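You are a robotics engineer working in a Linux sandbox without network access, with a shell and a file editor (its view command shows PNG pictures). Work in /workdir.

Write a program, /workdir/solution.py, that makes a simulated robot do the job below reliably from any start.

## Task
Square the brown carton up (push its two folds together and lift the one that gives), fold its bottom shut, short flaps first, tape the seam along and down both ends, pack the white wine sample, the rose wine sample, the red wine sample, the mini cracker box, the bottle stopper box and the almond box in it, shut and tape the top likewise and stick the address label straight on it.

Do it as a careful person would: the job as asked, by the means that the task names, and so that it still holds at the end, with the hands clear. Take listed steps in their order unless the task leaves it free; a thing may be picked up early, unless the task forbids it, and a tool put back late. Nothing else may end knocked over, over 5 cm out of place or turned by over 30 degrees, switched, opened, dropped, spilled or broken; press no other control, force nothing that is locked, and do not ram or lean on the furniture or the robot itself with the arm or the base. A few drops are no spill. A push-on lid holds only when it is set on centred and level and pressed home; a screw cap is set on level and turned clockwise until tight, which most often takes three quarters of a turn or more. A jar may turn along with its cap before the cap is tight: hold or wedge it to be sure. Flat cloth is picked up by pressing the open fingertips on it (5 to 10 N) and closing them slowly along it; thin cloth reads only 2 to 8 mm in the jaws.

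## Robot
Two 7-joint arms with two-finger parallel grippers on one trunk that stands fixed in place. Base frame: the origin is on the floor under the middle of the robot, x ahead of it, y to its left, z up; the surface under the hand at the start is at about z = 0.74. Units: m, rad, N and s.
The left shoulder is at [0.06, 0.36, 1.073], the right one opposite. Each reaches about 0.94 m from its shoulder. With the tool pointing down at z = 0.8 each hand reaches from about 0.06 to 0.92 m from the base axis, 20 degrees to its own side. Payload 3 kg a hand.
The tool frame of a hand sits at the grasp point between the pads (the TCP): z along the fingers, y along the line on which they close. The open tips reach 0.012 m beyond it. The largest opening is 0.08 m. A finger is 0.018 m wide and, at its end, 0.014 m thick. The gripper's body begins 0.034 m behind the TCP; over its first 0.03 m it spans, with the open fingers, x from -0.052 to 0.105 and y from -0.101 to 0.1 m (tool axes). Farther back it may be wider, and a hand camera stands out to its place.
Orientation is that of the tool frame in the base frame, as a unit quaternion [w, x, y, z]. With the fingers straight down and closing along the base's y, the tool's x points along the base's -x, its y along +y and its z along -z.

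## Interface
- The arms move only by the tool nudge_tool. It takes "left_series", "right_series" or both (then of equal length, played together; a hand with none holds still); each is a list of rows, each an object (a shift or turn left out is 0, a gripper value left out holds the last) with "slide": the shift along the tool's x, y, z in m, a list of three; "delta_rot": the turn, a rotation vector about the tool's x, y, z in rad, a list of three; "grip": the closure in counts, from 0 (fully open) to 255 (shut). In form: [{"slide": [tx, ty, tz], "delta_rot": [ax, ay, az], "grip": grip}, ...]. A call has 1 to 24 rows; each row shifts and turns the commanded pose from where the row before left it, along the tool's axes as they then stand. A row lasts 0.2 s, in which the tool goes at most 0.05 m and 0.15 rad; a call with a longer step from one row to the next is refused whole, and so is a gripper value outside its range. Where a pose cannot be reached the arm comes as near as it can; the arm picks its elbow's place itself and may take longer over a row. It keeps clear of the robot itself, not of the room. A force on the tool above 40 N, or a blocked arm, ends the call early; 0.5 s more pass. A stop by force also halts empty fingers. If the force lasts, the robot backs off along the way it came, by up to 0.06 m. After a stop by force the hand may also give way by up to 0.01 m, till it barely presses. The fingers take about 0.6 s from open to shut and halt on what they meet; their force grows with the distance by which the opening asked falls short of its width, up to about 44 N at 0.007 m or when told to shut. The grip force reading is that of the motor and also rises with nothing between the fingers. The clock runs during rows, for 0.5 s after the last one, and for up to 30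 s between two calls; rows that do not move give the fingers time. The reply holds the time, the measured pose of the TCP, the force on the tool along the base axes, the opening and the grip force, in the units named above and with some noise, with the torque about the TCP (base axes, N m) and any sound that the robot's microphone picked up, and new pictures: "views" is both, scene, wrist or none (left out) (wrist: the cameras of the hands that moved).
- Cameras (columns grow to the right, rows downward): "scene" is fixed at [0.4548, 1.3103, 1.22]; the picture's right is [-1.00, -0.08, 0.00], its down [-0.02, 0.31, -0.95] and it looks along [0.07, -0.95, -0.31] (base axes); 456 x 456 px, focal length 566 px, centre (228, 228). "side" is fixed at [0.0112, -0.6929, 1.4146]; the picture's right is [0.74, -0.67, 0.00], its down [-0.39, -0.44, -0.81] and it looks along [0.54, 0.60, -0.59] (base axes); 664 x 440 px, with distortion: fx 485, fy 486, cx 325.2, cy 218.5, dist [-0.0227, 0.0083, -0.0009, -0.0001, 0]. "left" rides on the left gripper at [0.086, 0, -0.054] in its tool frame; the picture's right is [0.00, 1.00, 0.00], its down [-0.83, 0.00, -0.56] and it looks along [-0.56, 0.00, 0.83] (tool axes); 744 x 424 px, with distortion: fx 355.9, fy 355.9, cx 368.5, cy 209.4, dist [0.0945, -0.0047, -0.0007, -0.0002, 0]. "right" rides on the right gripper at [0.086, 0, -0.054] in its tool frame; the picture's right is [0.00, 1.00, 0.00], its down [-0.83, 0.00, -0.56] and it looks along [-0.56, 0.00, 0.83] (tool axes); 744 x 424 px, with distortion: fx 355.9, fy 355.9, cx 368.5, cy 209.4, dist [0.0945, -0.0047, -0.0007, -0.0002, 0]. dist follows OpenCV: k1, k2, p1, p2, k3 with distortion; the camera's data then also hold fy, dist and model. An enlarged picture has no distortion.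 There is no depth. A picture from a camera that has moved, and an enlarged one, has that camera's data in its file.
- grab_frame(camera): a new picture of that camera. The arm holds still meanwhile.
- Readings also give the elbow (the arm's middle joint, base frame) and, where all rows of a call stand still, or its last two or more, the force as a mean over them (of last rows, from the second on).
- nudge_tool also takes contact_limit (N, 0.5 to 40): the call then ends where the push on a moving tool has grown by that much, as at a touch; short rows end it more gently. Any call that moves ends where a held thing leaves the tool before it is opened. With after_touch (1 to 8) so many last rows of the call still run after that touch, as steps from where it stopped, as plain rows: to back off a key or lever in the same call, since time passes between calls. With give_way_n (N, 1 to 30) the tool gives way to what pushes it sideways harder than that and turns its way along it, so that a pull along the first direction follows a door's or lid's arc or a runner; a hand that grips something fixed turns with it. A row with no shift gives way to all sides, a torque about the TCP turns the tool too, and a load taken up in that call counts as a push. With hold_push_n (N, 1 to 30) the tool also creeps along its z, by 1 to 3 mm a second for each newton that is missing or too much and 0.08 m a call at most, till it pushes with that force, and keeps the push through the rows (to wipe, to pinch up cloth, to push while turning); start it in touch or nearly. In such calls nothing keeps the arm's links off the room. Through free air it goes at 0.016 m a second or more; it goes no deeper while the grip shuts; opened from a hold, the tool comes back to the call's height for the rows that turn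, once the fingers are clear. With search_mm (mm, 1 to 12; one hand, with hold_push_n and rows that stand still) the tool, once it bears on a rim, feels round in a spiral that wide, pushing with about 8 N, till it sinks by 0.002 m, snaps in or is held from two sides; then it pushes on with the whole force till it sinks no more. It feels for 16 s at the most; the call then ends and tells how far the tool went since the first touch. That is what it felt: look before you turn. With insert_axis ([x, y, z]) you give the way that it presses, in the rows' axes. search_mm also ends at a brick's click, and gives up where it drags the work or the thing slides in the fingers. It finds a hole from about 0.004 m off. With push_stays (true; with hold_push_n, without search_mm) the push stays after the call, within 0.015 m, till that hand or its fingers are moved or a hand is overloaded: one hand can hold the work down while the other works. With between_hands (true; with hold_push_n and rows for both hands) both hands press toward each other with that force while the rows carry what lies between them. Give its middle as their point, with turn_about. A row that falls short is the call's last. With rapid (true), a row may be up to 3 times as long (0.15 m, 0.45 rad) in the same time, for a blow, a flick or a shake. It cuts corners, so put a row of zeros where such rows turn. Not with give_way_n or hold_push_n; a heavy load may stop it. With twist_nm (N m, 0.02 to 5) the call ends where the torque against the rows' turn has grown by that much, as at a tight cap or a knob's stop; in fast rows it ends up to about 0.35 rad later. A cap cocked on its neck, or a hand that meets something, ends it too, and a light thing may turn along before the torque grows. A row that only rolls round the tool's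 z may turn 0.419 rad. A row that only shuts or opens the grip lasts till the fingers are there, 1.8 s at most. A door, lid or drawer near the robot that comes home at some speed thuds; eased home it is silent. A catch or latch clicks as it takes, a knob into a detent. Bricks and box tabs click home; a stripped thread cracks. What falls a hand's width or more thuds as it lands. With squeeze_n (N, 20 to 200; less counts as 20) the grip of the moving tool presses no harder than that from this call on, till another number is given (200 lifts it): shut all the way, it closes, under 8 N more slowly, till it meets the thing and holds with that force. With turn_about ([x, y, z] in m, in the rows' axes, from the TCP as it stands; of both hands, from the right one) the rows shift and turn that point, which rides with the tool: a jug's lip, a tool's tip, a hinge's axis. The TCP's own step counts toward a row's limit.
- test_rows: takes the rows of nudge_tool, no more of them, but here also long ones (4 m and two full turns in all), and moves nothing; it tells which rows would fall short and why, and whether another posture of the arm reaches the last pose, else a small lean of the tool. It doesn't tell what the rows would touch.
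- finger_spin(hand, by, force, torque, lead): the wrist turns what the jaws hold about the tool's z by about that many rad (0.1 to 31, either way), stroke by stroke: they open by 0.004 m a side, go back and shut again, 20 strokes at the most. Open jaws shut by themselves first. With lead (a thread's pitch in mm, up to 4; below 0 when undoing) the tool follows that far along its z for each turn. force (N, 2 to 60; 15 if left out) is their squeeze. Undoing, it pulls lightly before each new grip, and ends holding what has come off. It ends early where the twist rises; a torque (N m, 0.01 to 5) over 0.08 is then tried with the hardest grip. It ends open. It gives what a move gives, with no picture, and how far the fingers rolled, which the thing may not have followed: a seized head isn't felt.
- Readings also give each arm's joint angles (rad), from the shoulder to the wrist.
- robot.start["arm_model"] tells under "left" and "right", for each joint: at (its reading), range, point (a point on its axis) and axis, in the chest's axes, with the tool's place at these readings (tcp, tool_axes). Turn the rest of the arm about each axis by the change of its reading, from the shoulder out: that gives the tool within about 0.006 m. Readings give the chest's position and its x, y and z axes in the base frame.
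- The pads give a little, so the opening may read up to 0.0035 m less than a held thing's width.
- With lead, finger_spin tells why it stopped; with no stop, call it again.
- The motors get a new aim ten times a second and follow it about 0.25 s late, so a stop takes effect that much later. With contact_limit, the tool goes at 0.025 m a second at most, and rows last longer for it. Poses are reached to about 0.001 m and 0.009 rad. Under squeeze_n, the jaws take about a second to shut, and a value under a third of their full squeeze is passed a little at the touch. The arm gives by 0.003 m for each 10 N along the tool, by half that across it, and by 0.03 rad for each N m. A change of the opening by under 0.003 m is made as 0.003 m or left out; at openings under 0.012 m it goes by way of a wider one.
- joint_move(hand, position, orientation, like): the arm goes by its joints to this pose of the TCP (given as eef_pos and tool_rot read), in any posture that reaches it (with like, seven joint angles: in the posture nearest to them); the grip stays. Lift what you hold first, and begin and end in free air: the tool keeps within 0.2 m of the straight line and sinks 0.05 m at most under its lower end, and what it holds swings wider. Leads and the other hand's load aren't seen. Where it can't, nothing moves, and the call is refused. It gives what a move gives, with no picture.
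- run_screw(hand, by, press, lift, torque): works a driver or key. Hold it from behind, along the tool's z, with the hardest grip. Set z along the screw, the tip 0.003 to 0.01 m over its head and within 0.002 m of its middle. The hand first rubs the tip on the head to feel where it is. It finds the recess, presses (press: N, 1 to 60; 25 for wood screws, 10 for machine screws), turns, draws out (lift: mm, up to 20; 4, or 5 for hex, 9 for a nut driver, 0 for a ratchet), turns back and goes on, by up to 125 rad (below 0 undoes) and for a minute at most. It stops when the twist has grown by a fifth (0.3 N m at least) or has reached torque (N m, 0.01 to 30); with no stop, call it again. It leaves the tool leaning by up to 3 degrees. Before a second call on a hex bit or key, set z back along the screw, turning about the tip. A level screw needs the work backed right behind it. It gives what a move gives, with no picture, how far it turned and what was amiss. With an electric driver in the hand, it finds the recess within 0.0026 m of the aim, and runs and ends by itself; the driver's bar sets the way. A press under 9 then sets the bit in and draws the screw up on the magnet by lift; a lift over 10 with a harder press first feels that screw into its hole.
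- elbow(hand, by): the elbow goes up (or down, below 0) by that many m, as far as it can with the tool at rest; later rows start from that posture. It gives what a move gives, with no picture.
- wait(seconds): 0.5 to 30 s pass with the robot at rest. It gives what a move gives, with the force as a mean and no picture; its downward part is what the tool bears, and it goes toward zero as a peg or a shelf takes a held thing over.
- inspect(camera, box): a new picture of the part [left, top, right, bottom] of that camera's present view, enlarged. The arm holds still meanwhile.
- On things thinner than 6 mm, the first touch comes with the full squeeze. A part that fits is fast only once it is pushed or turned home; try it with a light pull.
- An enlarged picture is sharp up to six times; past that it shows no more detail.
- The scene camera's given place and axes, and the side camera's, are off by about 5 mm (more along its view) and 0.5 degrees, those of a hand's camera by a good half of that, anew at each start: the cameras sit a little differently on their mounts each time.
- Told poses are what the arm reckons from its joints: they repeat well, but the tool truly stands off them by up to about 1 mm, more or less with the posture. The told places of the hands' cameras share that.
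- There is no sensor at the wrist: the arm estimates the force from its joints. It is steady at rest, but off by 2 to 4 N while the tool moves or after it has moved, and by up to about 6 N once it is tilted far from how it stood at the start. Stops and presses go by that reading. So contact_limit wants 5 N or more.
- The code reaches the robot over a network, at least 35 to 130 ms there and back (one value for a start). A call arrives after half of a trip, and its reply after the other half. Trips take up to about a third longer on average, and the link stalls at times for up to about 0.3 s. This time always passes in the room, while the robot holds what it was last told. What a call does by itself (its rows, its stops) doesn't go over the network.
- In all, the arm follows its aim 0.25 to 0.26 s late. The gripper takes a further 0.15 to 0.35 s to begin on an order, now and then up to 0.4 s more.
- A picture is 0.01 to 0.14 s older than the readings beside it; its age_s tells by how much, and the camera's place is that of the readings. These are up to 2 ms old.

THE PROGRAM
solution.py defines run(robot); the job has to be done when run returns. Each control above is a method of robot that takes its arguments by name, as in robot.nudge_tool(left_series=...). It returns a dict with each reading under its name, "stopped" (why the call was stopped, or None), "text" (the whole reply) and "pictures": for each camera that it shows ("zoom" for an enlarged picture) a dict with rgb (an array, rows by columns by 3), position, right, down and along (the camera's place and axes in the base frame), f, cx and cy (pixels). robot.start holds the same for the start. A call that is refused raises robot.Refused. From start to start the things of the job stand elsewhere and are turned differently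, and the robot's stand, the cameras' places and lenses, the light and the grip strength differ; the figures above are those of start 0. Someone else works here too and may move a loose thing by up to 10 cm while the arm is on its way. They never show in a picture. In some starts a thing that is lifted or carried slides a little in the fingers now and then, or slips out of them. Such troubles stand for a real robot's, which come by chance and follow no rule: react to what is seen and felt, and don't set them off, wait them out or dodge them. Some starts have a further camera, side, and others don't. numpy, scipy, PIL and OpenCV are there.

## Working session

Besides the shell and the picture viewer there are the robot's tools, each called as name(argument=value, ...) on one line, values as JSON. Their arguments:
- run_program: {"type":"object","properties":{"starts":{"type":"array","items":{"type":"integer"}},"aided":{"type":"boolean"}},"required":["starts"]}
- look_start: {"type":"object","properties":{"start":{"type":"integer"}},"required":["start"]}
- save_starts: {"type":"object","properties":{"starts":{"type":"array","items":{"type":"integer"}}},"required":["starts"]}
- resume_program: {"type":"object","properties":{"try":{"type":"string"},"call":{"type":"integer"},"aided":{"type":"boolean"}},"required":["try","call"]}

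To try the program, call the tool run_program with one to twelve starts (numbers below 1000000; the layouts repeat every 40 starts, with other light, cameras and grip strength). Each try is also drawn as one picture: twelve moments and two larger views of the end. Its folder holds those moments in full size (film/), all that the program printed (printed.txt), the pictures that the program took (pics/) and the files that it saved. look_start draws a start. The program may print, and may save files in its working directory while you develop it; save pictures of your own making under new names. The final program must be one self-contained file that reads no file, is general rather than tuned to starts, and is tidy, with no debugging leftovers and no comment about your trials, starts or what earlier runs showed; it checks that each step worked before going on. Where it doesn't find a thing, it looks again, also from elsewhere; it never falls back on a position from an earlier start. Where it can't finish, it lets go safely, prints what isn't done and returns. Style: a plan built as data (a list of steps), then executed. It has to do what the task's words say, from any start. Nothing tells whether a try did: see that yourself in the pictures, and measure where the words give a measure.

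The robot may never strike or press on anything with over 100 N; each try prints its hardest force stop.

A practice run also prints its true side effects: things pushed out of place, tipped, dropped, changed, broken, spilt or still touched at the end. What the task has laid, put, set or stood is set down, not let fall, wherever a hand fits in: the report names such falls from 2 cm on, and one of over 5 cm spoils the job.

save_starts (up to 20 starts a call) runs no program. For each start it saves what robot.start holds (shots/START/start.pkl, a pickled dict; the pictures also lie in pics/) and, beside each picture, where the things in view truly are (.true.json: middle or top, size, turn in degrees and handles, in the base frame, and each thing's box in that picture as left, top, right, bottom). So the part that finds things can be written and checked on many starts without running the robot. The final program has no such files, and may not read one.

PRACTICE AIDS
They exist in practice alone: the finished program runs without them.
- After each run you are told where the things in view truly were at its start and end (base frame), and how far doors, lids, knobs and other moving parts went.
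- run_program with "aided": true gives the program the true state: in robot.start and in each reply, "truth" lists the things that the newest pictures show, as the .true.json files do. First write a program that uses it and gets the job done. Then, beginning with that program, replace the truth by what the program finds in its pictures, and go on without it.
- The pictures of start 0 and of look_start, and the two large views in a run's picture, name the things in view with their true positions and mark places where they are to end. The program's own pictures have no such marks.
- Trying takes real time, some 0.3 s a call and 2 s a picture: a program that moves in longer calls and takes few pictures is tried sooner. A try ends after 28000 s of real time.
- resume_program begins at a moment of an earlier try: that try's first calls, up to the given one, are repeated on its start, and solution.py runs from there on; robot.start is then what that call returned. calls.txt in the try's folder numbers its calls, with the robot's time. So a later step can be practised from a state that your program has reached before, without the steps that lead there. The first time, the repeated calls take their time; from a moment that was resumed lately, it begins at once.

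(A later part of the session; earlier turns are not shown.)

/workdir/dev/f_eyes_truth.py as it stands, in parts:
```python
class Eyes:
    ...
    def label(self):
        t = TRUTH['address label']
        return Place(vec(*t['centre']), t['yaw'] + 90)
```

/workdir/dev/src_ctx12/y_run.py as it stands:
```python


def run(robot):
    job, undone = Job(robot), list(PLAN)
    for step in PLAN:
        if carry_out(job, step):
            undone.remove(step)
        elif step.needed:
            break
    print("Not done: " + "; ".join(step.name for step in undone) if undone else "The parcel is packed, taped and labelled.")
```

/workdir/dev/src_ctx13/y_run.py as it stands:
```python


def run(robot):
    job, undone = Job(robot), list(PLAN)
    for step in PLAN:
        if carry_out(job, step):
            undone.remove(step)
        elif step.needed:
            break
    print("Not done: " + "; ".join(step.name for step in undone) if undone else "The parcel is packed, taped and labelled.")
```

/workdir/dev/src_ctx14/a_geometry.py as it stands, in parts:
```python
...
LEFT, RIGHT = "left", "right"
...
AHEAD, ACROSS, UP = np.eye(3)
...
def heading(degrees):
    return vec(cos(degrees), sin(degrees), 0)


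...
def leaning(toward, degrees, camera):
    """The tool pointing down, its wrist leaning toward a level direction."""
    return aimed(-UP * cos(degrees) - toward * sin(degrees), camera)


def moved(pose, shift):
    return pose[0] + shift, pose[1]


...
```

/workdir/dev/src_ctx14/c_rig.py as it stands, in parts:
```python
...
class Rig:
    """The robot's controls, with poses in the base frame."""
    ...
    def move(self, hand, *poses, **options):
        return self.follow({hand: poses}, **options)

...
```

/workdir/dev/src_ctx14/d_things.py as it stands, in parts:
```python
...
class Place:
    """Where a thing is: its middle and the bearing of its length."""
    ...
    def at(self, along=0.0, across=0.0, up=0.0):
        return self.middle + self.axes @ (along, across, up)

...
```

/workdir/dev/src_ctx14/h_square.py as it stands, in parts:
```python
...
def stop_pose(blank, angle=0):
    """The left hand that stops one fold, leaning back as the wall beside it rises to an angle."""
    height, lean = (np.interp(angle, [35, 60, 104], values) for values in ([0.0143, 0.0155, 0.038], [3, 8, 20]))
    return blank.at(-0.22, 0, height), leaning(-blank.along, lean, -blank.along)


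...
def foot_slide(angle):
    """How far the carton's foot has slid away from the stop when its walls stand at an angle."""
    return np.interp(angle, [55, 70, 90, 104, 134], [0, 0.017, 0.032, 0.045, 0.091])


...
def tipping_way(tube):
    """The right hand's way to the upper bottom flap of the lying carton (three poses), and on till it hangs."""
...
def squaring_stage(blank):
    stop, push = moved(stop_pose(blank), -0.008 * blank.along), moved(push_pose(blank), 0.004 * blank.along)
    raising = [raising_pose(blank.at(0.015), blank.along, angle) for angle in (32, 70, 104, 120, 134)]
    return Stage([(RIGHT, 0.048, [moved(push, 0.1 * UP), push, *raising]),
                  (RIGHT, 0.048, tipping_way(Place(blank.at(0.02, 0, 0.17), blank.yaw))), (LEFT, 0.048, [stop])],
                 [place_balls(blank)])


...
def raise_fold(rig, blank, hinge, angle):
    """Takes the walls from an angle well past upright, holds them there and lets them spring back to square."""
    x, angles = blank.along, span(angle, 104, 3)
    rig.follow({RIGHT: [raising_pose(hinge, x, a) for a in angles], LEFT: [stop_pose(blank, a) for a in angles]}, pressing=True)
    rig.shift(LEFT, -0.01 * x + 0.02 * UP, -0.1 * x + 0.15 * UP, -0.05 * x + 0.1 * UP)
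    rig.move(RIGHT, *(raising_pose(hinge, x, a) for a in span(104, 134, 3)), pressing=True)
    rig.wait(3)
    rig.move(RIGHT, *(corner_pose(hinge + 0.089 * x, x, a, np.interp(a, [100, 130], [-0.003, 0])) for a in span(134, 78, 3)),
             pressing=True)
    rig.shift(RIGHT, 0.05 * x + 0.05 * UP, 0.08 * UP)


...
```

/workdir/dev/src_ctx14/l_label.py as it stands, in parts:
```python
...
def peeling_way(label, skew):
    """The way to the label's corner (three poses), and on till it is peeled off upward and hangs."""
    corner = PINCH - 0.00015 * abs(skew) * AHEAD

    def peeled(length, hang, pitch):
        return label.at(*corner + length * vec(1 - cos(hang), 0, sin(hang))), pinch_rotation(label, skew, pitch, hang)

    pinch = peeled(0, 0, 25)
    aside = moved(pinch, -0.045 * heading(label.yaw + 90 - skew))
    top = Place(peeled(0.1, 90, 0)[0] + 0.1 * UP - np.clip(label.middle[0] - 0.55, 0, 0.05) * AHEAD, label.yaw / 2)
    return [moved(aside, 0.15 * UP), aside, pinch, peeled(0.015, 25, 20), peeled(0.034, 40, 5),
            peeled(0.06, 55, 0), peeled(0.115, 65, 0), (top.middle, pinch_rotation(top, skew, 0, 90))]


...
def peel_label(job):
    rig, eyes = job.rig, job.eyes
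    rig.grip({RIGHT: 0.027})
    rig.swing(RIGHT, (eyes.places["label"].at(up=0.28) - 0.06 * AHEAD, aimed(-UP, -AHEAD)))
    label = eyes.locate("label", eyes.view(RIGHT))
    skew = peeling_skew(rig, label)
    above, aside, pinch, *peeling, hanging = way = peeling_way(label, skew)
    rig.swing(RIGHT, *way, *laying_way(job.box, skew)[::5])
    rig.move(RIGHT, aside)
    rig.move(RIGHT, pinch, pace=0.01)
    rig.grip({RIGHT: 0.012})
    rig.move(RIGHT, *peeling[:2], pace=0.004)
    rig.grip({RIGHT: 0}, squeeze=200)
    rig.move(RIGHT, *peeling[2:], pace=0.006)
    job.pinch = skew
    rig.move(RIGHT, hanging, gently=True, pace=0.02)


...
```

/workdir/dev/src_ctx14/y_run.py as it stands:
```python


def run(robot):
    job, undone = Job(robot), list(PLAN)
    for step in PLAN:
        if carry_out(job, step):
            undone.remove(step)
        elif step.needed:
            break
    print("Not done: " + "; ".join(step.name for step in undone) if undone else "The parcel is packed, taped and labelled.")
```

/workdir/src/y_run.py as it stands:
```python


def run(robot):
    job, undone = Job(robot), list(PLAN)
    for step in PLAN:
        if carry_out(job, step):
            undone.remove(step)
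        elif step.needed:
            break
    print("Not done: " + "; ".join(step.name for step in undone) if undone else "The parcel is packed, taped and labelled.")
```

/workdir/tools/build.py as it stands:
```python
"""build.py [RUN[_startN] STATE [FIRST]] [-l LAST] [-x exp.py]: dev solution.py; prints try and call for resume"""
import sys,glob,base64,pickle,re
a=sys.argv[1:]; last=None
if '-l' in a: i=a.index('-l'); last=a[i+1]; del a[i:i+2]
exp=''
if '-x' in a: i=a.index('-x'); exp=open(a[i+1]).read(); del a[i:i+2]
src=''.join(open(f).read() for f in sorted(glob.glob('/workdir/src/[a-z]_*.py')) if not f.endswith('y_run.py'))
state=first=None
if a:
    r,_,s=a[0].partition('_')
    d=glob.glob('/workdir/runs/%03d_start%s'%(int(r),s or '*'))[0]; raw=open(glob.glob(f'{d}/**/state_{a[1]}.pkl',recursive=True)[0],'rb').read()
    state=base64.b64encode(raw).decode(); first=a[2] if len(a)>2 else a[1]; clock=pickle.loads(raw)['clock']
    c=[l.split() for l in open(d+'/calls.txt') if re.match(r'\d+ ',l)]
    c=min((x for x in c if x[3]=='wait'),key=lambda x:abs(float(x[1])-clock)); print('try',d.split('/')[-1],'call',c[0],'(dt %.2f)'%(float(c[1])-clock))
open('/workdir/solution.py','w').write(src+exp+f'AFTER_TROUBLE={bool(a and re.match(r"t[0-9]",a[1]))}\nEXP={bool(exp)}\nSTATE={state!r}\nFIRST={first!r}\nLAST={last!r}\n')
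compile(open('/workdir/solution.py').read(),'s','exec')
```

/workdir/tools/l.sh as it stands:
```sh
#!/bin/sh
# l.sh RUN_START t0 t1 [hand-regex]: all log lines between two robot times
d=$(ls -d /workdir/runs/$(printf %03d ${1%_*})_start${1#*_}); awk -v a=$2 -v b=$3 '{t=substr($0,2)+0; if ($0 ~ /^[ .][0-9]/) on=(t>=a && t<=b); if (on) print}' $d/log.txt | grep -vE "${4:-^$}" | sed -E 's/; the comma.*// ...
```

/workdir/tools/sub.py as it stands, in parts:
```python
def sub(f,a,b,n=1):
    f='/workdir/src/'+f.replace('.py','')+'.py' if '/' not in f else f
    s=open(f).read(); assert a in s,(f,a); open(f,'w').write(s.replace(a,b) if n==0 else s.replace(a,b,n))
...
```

```bash
cd /workdir && for d in runs/100_start* runs/092_start*; do echo $(basename $d) $(sed -n '/== label/,$p' $d/log.txt | grep -E ' r \[.* 0\.81[0-9]? *\] e .*w0\.0(27|12)' | sed -E 's/.*\] e/e/; s/ +/ /g; s/w0.*//' | head -3); done; cat src/m_layout.py | sed -n 1,125p
```

```text
100_start10 e [-1 0 0] 0.01 F [-1 2 5] e [1 0 0] 0.01 F [0 2 5] e [0 0 0] 0.00 F [0 2 7]
100_start11 e [ 0 -1 1] 0.01 F [-1 0 0] e [ 0 0 -1] 0.00 F [ 0 -2 -1] e [0 0 2] 0.00 F [0 0 3]
100_start12 e [-1 -1 0] 0.01 F [-1 -1 -2] e [ 0 1 -1] 0.00 F [ 0 0 -1] e [1 0 1] 0.00 F [1 1 2]
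100_start13 e [-1 -1 1] 0.00 F [-2 1 2] e [ 0 0 -1] 0.00 F [-2 0 3] e [0 0 0] 0.01 F [-1 1 4]
100_start16 e [0 0 0] 0.01 F [-1 1 -2] e [0 0 0] 0.00 F [-1 -1 -2] e [-1 0 1] 0.00 F [-1 0 0]
100_start2 e [ 0 2 -1] 0.01 F [-2 -4 0] e [1 1 0] 0.01 F [-2 -4 0] e [0 0 0] 0.01 F [-3 -4 2]
100_start25 e [1 0 0] 0.00 F [ 3 -2 0] e [0 0 0] 0.00 F [ 2 -3 0] e [0 0 0] 0.00 F [ 2 -4 0]
100_start5 e [0 0 1] 0.00 F [5 3 2] e [1 0 0] 0.00 F [5 1 1] e [0 0 0] 0.01 F [4 2 3]
100_start6 e [-1 1 0] 0.00 F [ 1 -1 4] e [ 1 -1 -1] 0.01 F [-1 -3 5] e [0 0 0] 0.00 F [ 0 -3 6]
100_start68 e [-1 -1 1] 0.01 F [-1 -2 -1] e [ 0 2 -1] 0.01 F [-2 -2 -2] e [ 1 -1 1] 0.00 F [0 0 1]
092_start12
092_start18 e [ 0 -1 1] 0.00 F [1 4 2] e [0 1 0] 0.00 F [2 1 1] e [0 0 0] 0.00 F [3 2 3]
092_start21 e [ 0 -1 1] 0.01 F [-1 -3 -1] e [-1 0 0] 0.01 F [-1 -3 -1] e [0 0 0] 0.00 F [-1 -3 -1]
092_start23 e [1 0 1] 0.00 F [1 2 0] e [ 0 0 -1] 0.00 F [ 0 1 -2] e [0 0 1] 0.01 F [-1 2 2]
092_start24 e [0 0 0] 0.01 F [0 2 2] e [0 1 0] 0.01 F [1 1 1] e [0 0 0] 0.00 F [1 1 2]
092_start25
092_start27 e [1 0 0] 0.01 F [0 0 0] e [-1 -1 0] 0.00 F [ 0 -2 -2] e [0 0 1] 0.00 F [ 1 -2 1]
092_start43 e [0 1 1] 0.01 F [ 2 1 -2] e [-1 0 0] 0.01 F [ 1 1 -2] e [0 0 0] 0.01 F [1 2 0]
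092_start47 e [ 0 -1 1] 0.01 F [-1 0 1] e [0 0 0] 0.01 F [-1 -1 0] e [0 0 1] 0.00 F [-1 0 1]
092_start9 e [ 0 -1 1] 0.01 F [ 1 -1 2] e [-1 1 -2] 0.00 F [ 1 -2 2] e [0 1 2] 0.00 F [ 0 -1 6]


# ---------------------------------------------------------------- making room

def boxing_stage(spot):
    """All that is done to the standing box."""
    boxes = [box_at(spot.middle, spot.yaw, hinges) for hinges in (BOTTOM_UP, UPRIGHT)]
    stages = [*map(taping_stage, boxes), *map(folding_stage, boxes), turning_stage(boxes[0]), laying_stage(boxes[1])]
    return Stage([way for stage in stages for way in stage.ways], [load for stage in stages for load in stage.loads])


def box_work(job):
    return boxing_stage(job.spot)


def on_table(job, place, margin):
    return covered(place_balls(place)[:, :3], job.eyes.places["table"], -margin).all()


def best_place(job, places, stage_at, cost):
    """The place for a stage that best weighs the arms' comfort against what is in the way and a further cost."""
    balls = stage_at(Place(TABLE * UP, 0, places[0].shape)).balls()
    costs = [job.crowding(carried(balls, (at_height(place.middle, 0), place.axes))) + cost(place) for place in places]
    best, least = None, 3.0
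    for index in np.argsort(costs):
        needed = 0.25 - (least - costs[index]) / 2
        if needed > 0.24:
            break
        comfort = stage_at(places[index]).comfort(job.rig, max(needed, 0.03))
        if comfort > max(needed, 0.03):
            best, least = places[index], costs[index] + 2 * max(0, 0.25 - comfort)
    log('    best', best and (best.middle[:2], best.yaw), '%.2f' % least)  # dev
    if not best:
        raise Trouble("there is no room to work in")
    return best


def choose_places(job):
    """Chooses where the box will stand and where the flat carton is squared up."""
    blank, gun = job.eyes.places["carton"], job.eyes.places[GUN]
    fetching = hand_balls(0.05, *GUN_HOLD.way(gun))
    spots = [box_at(p, p[2], BOTTOM_UP) for p in grid(np.arange(0.47, 0.62, 0.02), np.arange(-0.1, 0.27, 0.02), range(-15, 16, 5))]
    spots = [spot for spot in spots if on_table(job, spot, 0.005) and taping_slack(spot) > 0.012]
    job.spot = best_place(job, spots, boxing_stage,
                          lambda spot: abs(spot.middle[0] - 0.53) + 0.3 * abs(spot.middle[1] - 0.11) + 0.002 * abs(spot.yaw)
                          + 0.3 * (room(fetching, [spot]) < 0))
    flats = [Place(at_height(p, TABLE), p[2], blank.shape)
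             for p in grid(np.arange(0.5, 0.67, 0.02), np.arange(-0.1, 0.17, 0.02), range(-110, -59, 10))]
    job.flat = best_place(job, [flat for flat in flats if on_table(job, flat, 0.01)], squaring_stage,
                          lambda flat: 0.2 * np.linalg.norm(flat.middle - blank.middle) + 0.5 * abs(flat.middle[0] - 0.58)
                          + 0.3 * abs(flat.middle[1] - 0.02) + 0.001 * abs(flat.yaw + 90))


def busy_room(stage):
    """Balls for the room that a stage takes near the table."""
    balls = stage.balls()
    return balls[balls[:, 2] - balls[:, 3] < TABLE + 0.12]


def packable(job, place, others, holds=PACKING_HOLDS):
    return any(hold.suits(job.rig, place, others, packing_goal(job.spot)) for hold in holds)


def item_parking(job, name, hold, busy):
    """The nearest place that is out of the way and good for packing from; the right hand just passes an item on."""
    now, others = job.eyes.places[name], job.eyes.others(name)
    box = [box_at(job.spot.middle, job.spot.yaw, UPRIGHT)] * (hold.hand == LEFT)
    places = [Place(at_height(p, TABLE), p[2], now.shape)
              for p in grid(np.arange(0.34, 0.85, 0.025), np.arange(-0.2, 0.75, 0.025), range(0, 360, 45))
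              if all(0.36 < stretch(hand, p) < 0.78 for hand in (LEFT, hold.hand))]
    twist = hold.twist(hold.pose(now))
    places.sort(key=lambda place: math.dist(place.middle, now.middle) + 0.0005 * abs(hold.twist(hold.pose(place)) - twist))
    return next((place for gap in (0.035, 0.015) for place in places
                 if on_table(job, place, 0.025) and room(place_balls(place), others) > gap
                 and (hold.hand == RIGHT or room(busy, [place]) > 0.015)
                 and packable(job, place, others + box, PACKING_HOLDS[:2])
                 and hold.level.suits(job.rig, place, others, hold.pose(now))), None)


def gun_parking(job, busy, hold=GUN_HOLD):
    """The gun's own place, or the nearest to it that is out of the way."""
    home, now, others = job.gun_home, job.eyes.places[GUN], job.eyes.others(GUN)
    places = [Place(at_height(p, TABLE), p[2], FLAT_GUN)
              for p in grid(np.arange(0.38, 0.87, 0.02), np.arange(-0.7, -0.05, 0.02), range(-105, 106, 15))]
    places.sort(key=lambda place: np.linalg.norm(place.middle - home.middle) + 0.002 * abs(place.yaw))
    return next((place for place, gap in [(home, 0.003), *product(places, [0.012])]
                 if gun_fits(job, place, gap) and room(busy, [place]) > gap + 0.004
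                 and room(hand_balls(0.05, GUN_HOLD.pose(place)), others) > gap - 0.003 and gun_suits(job, place, job.spot)
                 and (hold is GUN_HOLD or hold.level.suits(job.rig, place, others, hold.pose(now)))), None)


def move_thing(job, name, busy):
    """Sets a thing down where it is out of the way and easy to take. Tells whether there was a way to try that."""
    hold = first_hold(job, name, GUN_HOLDS if name == GUN else MOVING_HOLDS)
    place = hold and (gun_parking(job, busy, hold) if name == GUN else item_parking(job, name, hold, busy))
    if place and take(job, name, [hold], hold.level.pose(place)):
        put_at(job, replace(place, shape=job.eyes.places[name].shape))
    return bool(place)


def clear_items(job, busy, names):
    """Moves those of some items that are in the way, or hard to take for packing, and any that hem them in."""
    places, box = job.eyes.places, box_at(job.spot.middle, job.spot.yaw, UPRIGHT)
    for _ in range(16):
        awkward = [name for name in names
                   if room(busy, [places[name]]) < 0.006 or not packable(job, places[name], job.eyes.others(name) + [box])]
        log('    awkward', awkward)  # dev
        if not awkward:
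            return
        beside = [item.name for item in ITEMS if item.name in places and item.name not in awkward
                  and room(place_balls(places[item.name]), [places[name] for name in awkward]) < 0.03]
        if not (any(move_thing(job, name, busy) for name in awkward + beside)
                or any(drag_thing(job, name) for name in sorted(awkward + beside, key=FRAIL.__eq__))):
            break
    raise Trouble(f"the {awkward[0]} cannot be got at")


def make_room(job):
    """Moves the gun and the items out of the way of the work, and to where they can be taken later."""
    choose_places(job)
    dragging = list(map(place_balls, drag_way(job.box, job.flat, job.crowding)))
    squaring, boxing = squaring_stage(job.flat), boxing_stage(job.spot)
    coming = Stage(squaring.ways + boxing.ways, dragging + squaring.loads + boxing.loads)
    clear_items(job, busy_room(coming), [item.name for item in ITEMS])
    put_gun_away(job, lambda job: coming)
```

```bash
cd /workdir && cat tools/sub.py && python3 - <<'P'
exec(open('tools/sub.py').read())
sub('l_label','''    pinch = peeled(0, 0, 25)
    aside = moved(pinch, -0.045 * heading(label.yaw + 90 - skew))''','''    pinch = moved(peeled(0, 0, 26.5), 0.001 * UP)
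    aside = moved(pinch, 0.005 * UP - 0.045 * heading(label.yaw + 90 - skew))''')
sub('l_label','''    rig.move(RIGHT, aside)
''','''    rig.move(RIGHT, aside, gently=True)
''')
sub('h_square','''    """The left hand that stops one fold, leaning back as the wall beside it rises to an angle."""
    height, lean = (np.interp(angle, [35, 60, 104], values) for values in ([0.0143, 0.0155, 0.038], [3, 8, 20]))
    return blank.at(-0.22, 0, height), leaning(-blank.along, lean, -blank.along)''','''    """The left hand that stops one fold, leaning back and giving way as the wall beside it rises to an angle."""
    height, lean = (np.interp(angle, [35, 60, 104], values) for values in ([0.0143, 0.0155, 0.038], [3, 8, 20]))
    along = np.interp(angle, [73, 104], [-0.22, -0.246])
    return blank.at(along, 0, height), leaning(-blank.along, lean, -blank.along)''')
sub('h_square','''[55, 70, 90, 104, 134], [0, 0.017, 0.032, 0.045, 0.091])''','''[55, 70, 90, 104, 134], [0, 0.017, 0.018, 0.019, 0.065])''')
sub('h_square','hinge + 0.089 * x','hinge + 0.063 * x')
sub('h_square','''(RIGHT, 0.048, tipping_way(Place(blank.at(0.02, 0, 0.17), blank.yaw))), (LEFT, 0.048, [stop])],''','''(RIGHT, 0.048, tipping_way(Place(blank.at(-0.015, 0, 0.17), blank.yaw))),
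                  (LEFT, 0.048, [stop, stop_pose(blank, 100)])],''')
P
grep -h -A1 "CMP tube" runs/100_start{10,11,12,13,2,5}/log.txt | grep CMP; for s in 10 11 12 13 2 5; do sed -n '/== square/,/== stand/p' runs/100_start$s/log.txt | grep "CMP carton" | tail -1; done; grep -n "def hand_balls" -A16 src/*.py | cut -d- -f3- | head -40
```

```text
def sub(f,a,b,n=1):
    f='/workdir/src/'+f.replace('.py','')+'.py' if '/' not in f else f
    s=open(f).read(); assert a in s,(f,a); open(f,'w').write(s.replace(a,b) if n==0 else s.replace(a,b,n))
def cut(f,a,b,new):
    """replace from marker a up to (not including) marker b (None = end)"""
    f='/workdir/src/'+f.replace('.py','')+'.py' if '/' not in f else f
    s=open(f).read(); i=s.index(a); j=s.index(b,i) if b else len(s); open(f,'w').write(s[:i]+new+s[j:])
    CMP tube [0.621 0.098] -71 err [0 0] 1.1 angle 86
    CMP tube [0.577 0.014] -102 err [-1 -2] -1.5 angle 86
    CMP tube [ 0.58  -0.025] -88 err [1 0] 0.1 angle 86
    CMP tube [0.58  0.012] -91 err [-2  1] -1.1 angle 86
    CMP tube [0.559 0.035] -101 err [1 1] -0.9 angle 86
    CMP tube [0.584 0.095] -79 err [1 1] 0.9 angle 86
    CMP carton [0.619 0.101] -72 err [ 0 -2] -0.0 
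    CMP carton [0.58  0.021] -101 err [-1 -3] 0.2 
    CMP carton [ 0.581 -0.021] -88 err [ 1 -2] 0.4 
    CMP carton [0.581 0.016] -90 err [ 0 -3] -0.5 
    CMP carton [0.56  0.036] -99 err [-1 -3] -0.4 
    CMP carton [0.583 0.099] -80 err [ 1 -2] -0.7 
src/d_things.py:193:def hand_balls(opening, *poses):
    return carried(np.vstack([HAND_BALLS, finger_balls(opening)]), *poses)


@cache
def block_balls(least, most, step=0.025):
    """Points that fill a block."""
    return grid(*(np.append(first, span(first, last, step)) for first, last in zip(least, most)), 0)


def place_balls(place):
    return carried(np.vstack([block_balls(*block) for block in place.shape.blocks]), (place.middle, place.axes))


@dataclass
class Stage:
    """What a part of the job takes: ways of the hands, each as (hand, opening, poses), and balls for what they move."""
```

```bash
cd /workdir && python3 - <<'P'
exec(open('tools/sub.py').read())
sub('h_square','Place(blank.at(-0.015, 0, 0.17)','Place(blank.at(-0.02, 0, 0.17)')
P
cat > dev/e_hump.py <<'P'

_follow = Rig.follow
def _pieces(self, ways, **k):
    if len(ways) == 2 and k == {'pressing': True} and len(ways[LEFT]) > 20:
        for i in range(0, len(ways[LEFT]), 2): _follow(self, {h: w[i:i + 2] for h, w in ways.items()}, **k)
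        return False
    return _follow(self, ways, **k)
def exp(job):
    Rig.follow = _pieces
    return True
P
python3 tools/build.py 100_16 square -l fold -x dev/e_hump.py
```

```text
try 100_start16 call 71 (dt 0.00)
```

resume_program(try="100_start16", call=71, aided=true)

```text
start 16: the program ran to its end; ended at 261 s after 62 calls; force stops 0; side effects: none; picture: runs/101_start16/film.png
truly, at the start (base frame, m): brown carton middle [0.501, 0.098, 0.742], turned -88.0 degrees; white wine sample middle [0.402, 0.272, 0.758], turned -129.0 degrees; brown carton inside top [0.456, 0.097, 0.828], turned -88.0 degrees; rose wine sample middle [0.474, 0.468, 0.758], turned -44.0 degrees; red wine sample middle [0.742, 0.32, 0.758], turned -12.0 degrees; mini cracker box middle [0.34, 0.404, 0.757], turned -63.0 degrees; bottle stopper box middle [0.481, 0.262, 0.756], turned 91.0 degrees; almond box middle [0.669, 0.414, 0.755], turned -38.0 degrees; address label middle [0.552, -0.445, 0.815], turned -88.0 degrees; brown carton back top flap middle [0.6, -0.068, 0.752], turned to 0.0 degrees (shut 90.0, open 0.0); brown carton back wall middle [0.506, -0.071, 0.752], turned to 178.0 degrees (shut 90.0, open 0.0); brown carton front top flap middle [0.594, 0.101, 0.742], turned to 0.0 degrees (shut 90.0, open 0.0); brown carton left top flap middle [0.589, 0.136, 0.749], turned to 0.0 degrees (shut 90.0, open 0.0); brown carton right wall middle [0.507, -0.107, 0.745], turned to 2.0 degrees (shut 90.0, open 0.0); brown carton left bottom flap middle [0.41, 0.131, 0.749], turned to 0.0 degrees (shut 90.0, open 0.0); brown carton left wall middle [0.5, 0.134, 0.749], turned to 2.0 degrees (shut 90.0, open 0.0)
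truly, at the end (base frame, m): brown carton middle [0.543, 0.267, 0.876], turned 180.0 degrees; white wine sample middle [0.59, 0.499, 0.758], turned -90.0 degrees; brown carton inside top [0.543, 0.18, 0.921], turned 180.0 degrees; rose wine sample middle [0.474, 0.468, 0.758], turned -44.0 degrees; red wine sample middle [0.742, 0.32, 0.758], turned -12.0 degrees; mini cracker box middle [0.388, 0.549, 0.757], turned 45.0 degrees; bottle stopper box middle [0.439, 0.351, 0.756], turned 89.0 degrees; almond box middle [0.669, 0.414, 0.755], turned -38.0 degrees; address label middle [0.552, -0.445, 0.815], turned -88.0 degrees; brown carton back bottom flap middle [0.522, 0.094, 0.97], turned to -0.2 degrees (shut 90.0, open 0.0); brown carton right bottom flap middle [0.411, 0.182, 0.966], turned to -0.0 degrees (shut 90.0, open 0.0); brown carton left bottom flap middle [0.655, 0.18, 0.966], turned to 0.0 degrees (shut 90.0, open 0.0); brown carton front bottom flap middle [0.543, 0.267, 0.97], turned to 0.1 degrees (shut 90.0, open 0.0); brown carton back wall middle [0.522, 0.094, 0.876], turned to 96.9 degrees (shut 90.0, open 0.0); brown carton right wall middle [0.411, 0.181, 0.876], turned to 83.1 degrees (shut 90.0, open 0.0); brown carton left wall middle [0.655, 0.18, 0.876], turned to 83.1 degrees (shut 90.0, open 0.0)
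truly, parts that move: brown carton back top flap turns from 90 (shut) to 0 (open) degrees: 0 at the start, 0 to 0 on the way, 0 at the end; brown carton back wall turns from 90 (shut) to 0 (open) degrees: 178 at the start, 45 to 178 on the way, 96.9 at the end; brown carton front top flap turns from 90 (shut) to 0 (open) degrees: 0 at the start, 0 to 0 on the way, 0 at the end; brown carton left top flap turns from 90 (shut) to 0 (open) degrees: 0 at the start, 0 to 0 on the way, -0 at the end; brown carton right wall turns from 90 (shut) to 0 (open) degrees: 2 at the start, 2 to 135 on the way, 83.1 at the end; brown carton left bottom flap turns from 90 (shut) to 0 (open) degrees: 0 at the start, 0 to 0 on the way, 0 at the end; brown carton left wall turns from 90 (shut) to 0 (open) degrees: 2 at the start, 2 to 113.3 on the way, 83.1 at the end; brown carton back bottom flap turns from 90 (shut) to 0 (open) degrees: 0 at the start, -2.9 to 1.5 on the way, -0.2 at the end
```

```bash
cd /workdir && sh tools/l.sh 101_16 186 240 | head -50
```

```text
 187.3 l [0.506 0.252 0.754] e [-1 3 0] 0.01 F [-3 8 1] w0.048 
 187.3 r [0.645 -0.152 0.759] e [2 -4 0] 0.00 F [4 -9 0] w0.048 
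 188.3 l [0.506 0.253 0.754] e [-1 4 0] 0.01 F [-4 12 2] w0.048 
 188.3 r [0.644 -0.151 0.759] e [2 -6 0] 0.00 F [4 -13 1] w0.048 
 189.3 l [0.505 0.254 0.754] e [-2 5 0] 0.01 F [-4 14 1] w0.048 
 189.3 r [0.644 -0.15 0.759] e [3 -7 0] 0.00 F [5 -15 2] w0.048 
 190.3 l [0.505 0.255 0.754] e [-2 6 0] 0.01 F [-5 17 4] w0.048 
 190.3 r [0.644 -0.148 0.759] e [3 -9 0] 0.01 F [7 -19 1] w0.048 
 192.7 l [0.505 0.254 0.754] e [-2 5 0] 0.01 F [-4 13 1] w0.048 
 192.7 r [0.637 -0.128 0.836] e [2 -4 2] 0.01 F [4 -11 4] w0.048 
 193.7 l [0.506 0.25 0.754] e [-2 4 -1] 0.01 F [-3 12 0] w0.048 
 193.7 r [0.636 -0.12 0.855] e [4 -5 3] 0.01 F [4 -12 8] w0.048 
 194.8 l [0.505 0.25 0.753] e [-2 4 -1] 0.01 F [-4 11 -1] w0.048 
 194.8 r [0.632 -0.109 0.868] e [4 -5 4] 0.01 F [5 -13 10] w0.048 
 195.8 l [0.505 0.25 0.754] e [-3 4 -1] 0.01 F [-5 12 -1] w0.048 
 195.8 r [0.628 -0.096 0.881] e [4 -4 5] 0.01 F [2 -13 13] w0.048 
 196.9 l [0.505 0.25 0.754] e [-2 4 -1] 0.01 F [-4 13 -2] w0.048 
 196.9 r [0.624 -0.084 0.892] e [4 -4 6] 0.00 F [5 -12 13] w0.048 
 197.9 l [0.506 0.249 0.755] e [-1 3 -2] 0.01 F [-3 9 -3] w0.048 
 197.9 r [0.621 -0.076 0.898] e [3 -4 3] 0.01 F [3 -9 9] w0.048 
.199.0 l [0.507 0.248 0.759] e [-1 2 0] 0.01 F [-2 6 -1] w0.048 
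 199.0 r [0.617 -0.067 0.906] e [2 -3 2] 0.00 F [6 -6 6] w0.048 
 200.1 l [0.507 0.249 0.762] e [-1 3 0] 0.01 F [-3 8 0] w0.048 
 200.1 r [0.613 -0.054 0.912] e [3 -4 3] 0.01 F [2 -10 8] w0.048 
 201.2 l [0.505 0.254 0.765] e [0 2 -1] 0.02 F [-2 10 -2] w0.048 
 201.2 r [0.607 -0.038 0.918] e [3 -4 5] 0.01 F [4 -8 12] w0.048 
 202.2 l [0.504 0.26 0.768] e [-1 4 0] 0.01 F [-3 12 -2] w0.048 
 202.2 r [0.602 -0.021 0.922] e [3 -2 6] 0.01 F [6 -10 13] w0.048 
 203.3 l [0.501 0.264 0.771] e [-1 3 -1] 0.02 F [-4 12 -2] w0.048 
 203.3 r [0.596 -0.003 0.924] e [2 -1 7] 0.01 F [2 -6 15] w0.048 
.204.3 l [0.499 0.266 0.774] e [-1 1 -1] 0.01 F [-1 4 -5] w0.048 
 204.3 r [0.589 0.016 0.921] e [1 2 6] 0.01 F [3 0 14] w0.048 
.205.5 l [0.499 0.27 0.778] e [0 0 0] 0.00 F [0 1 -4] w0.048 
 205.5 r [0.584 0.03 0.913] e [1 1 2] 0.01 F [5 -1 5] w0.048 
.208.2 l [0.446 0.422 1.048] e [-1 0 0] 0.01 F [0 1 -1] w0.048 
.210.8 r [0.574 0.059 0.872] e [1 1 0] 0.01 F [2 1 4] w0.048 
.218.8 r [0.623 -0.084 0.919] e [1 0 0] 0.01 F [3 0 1] w0.048 
.220.3 r [0.64 -0.132 1.049] e [2 -1 0] 0.00 F [3 0 0] w0.048 
 225.6 l [0.58 0.307 1.12 ] jm [-0.06 -0.11 0.07 2.09 0.3 1.18 -1.67] 
 227.9 r [0.579 -0.232 1.12 ] jm [0.16 -0.1 0. 2.08 0.28 1.14 -1.53] 
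 carton [0.5728 0.0572 -69.976 86.1922] 316 0.90 [0. 0.]
 CMP tube [0.573 0.057] -70 err [1 -2] 1.0 angle 86
== stand 228 16:53
.230.6 l [0.579 0.307 1.12 ] e [0 0 0] 0.00 F [0 0 -1] w0.080 
.230.6 r [0.579 -0.233 1.12 ] e [0 0 -1] 0.00 F [-1 1 -1] w0.048 
 233.3 l [0.42 0.46 1.14] jm [-0.26 -0.59 -0.01 2.46 -0.01 1.27 -0.26] 
 236.8 r [0.408 -0.002 1.032] jm [0.87 -0.23 -0.1 2.58 -1.69 0.34 0.38] 
.238.5 r [0.417 -0. 0.912] e [-1 -1 0] 0.01 F [5 1 0] w0.048 
.239.7 r [0.466 0.018 0.911] e [1 1 0] 0.00 F [3 1 1] w0.048 
```

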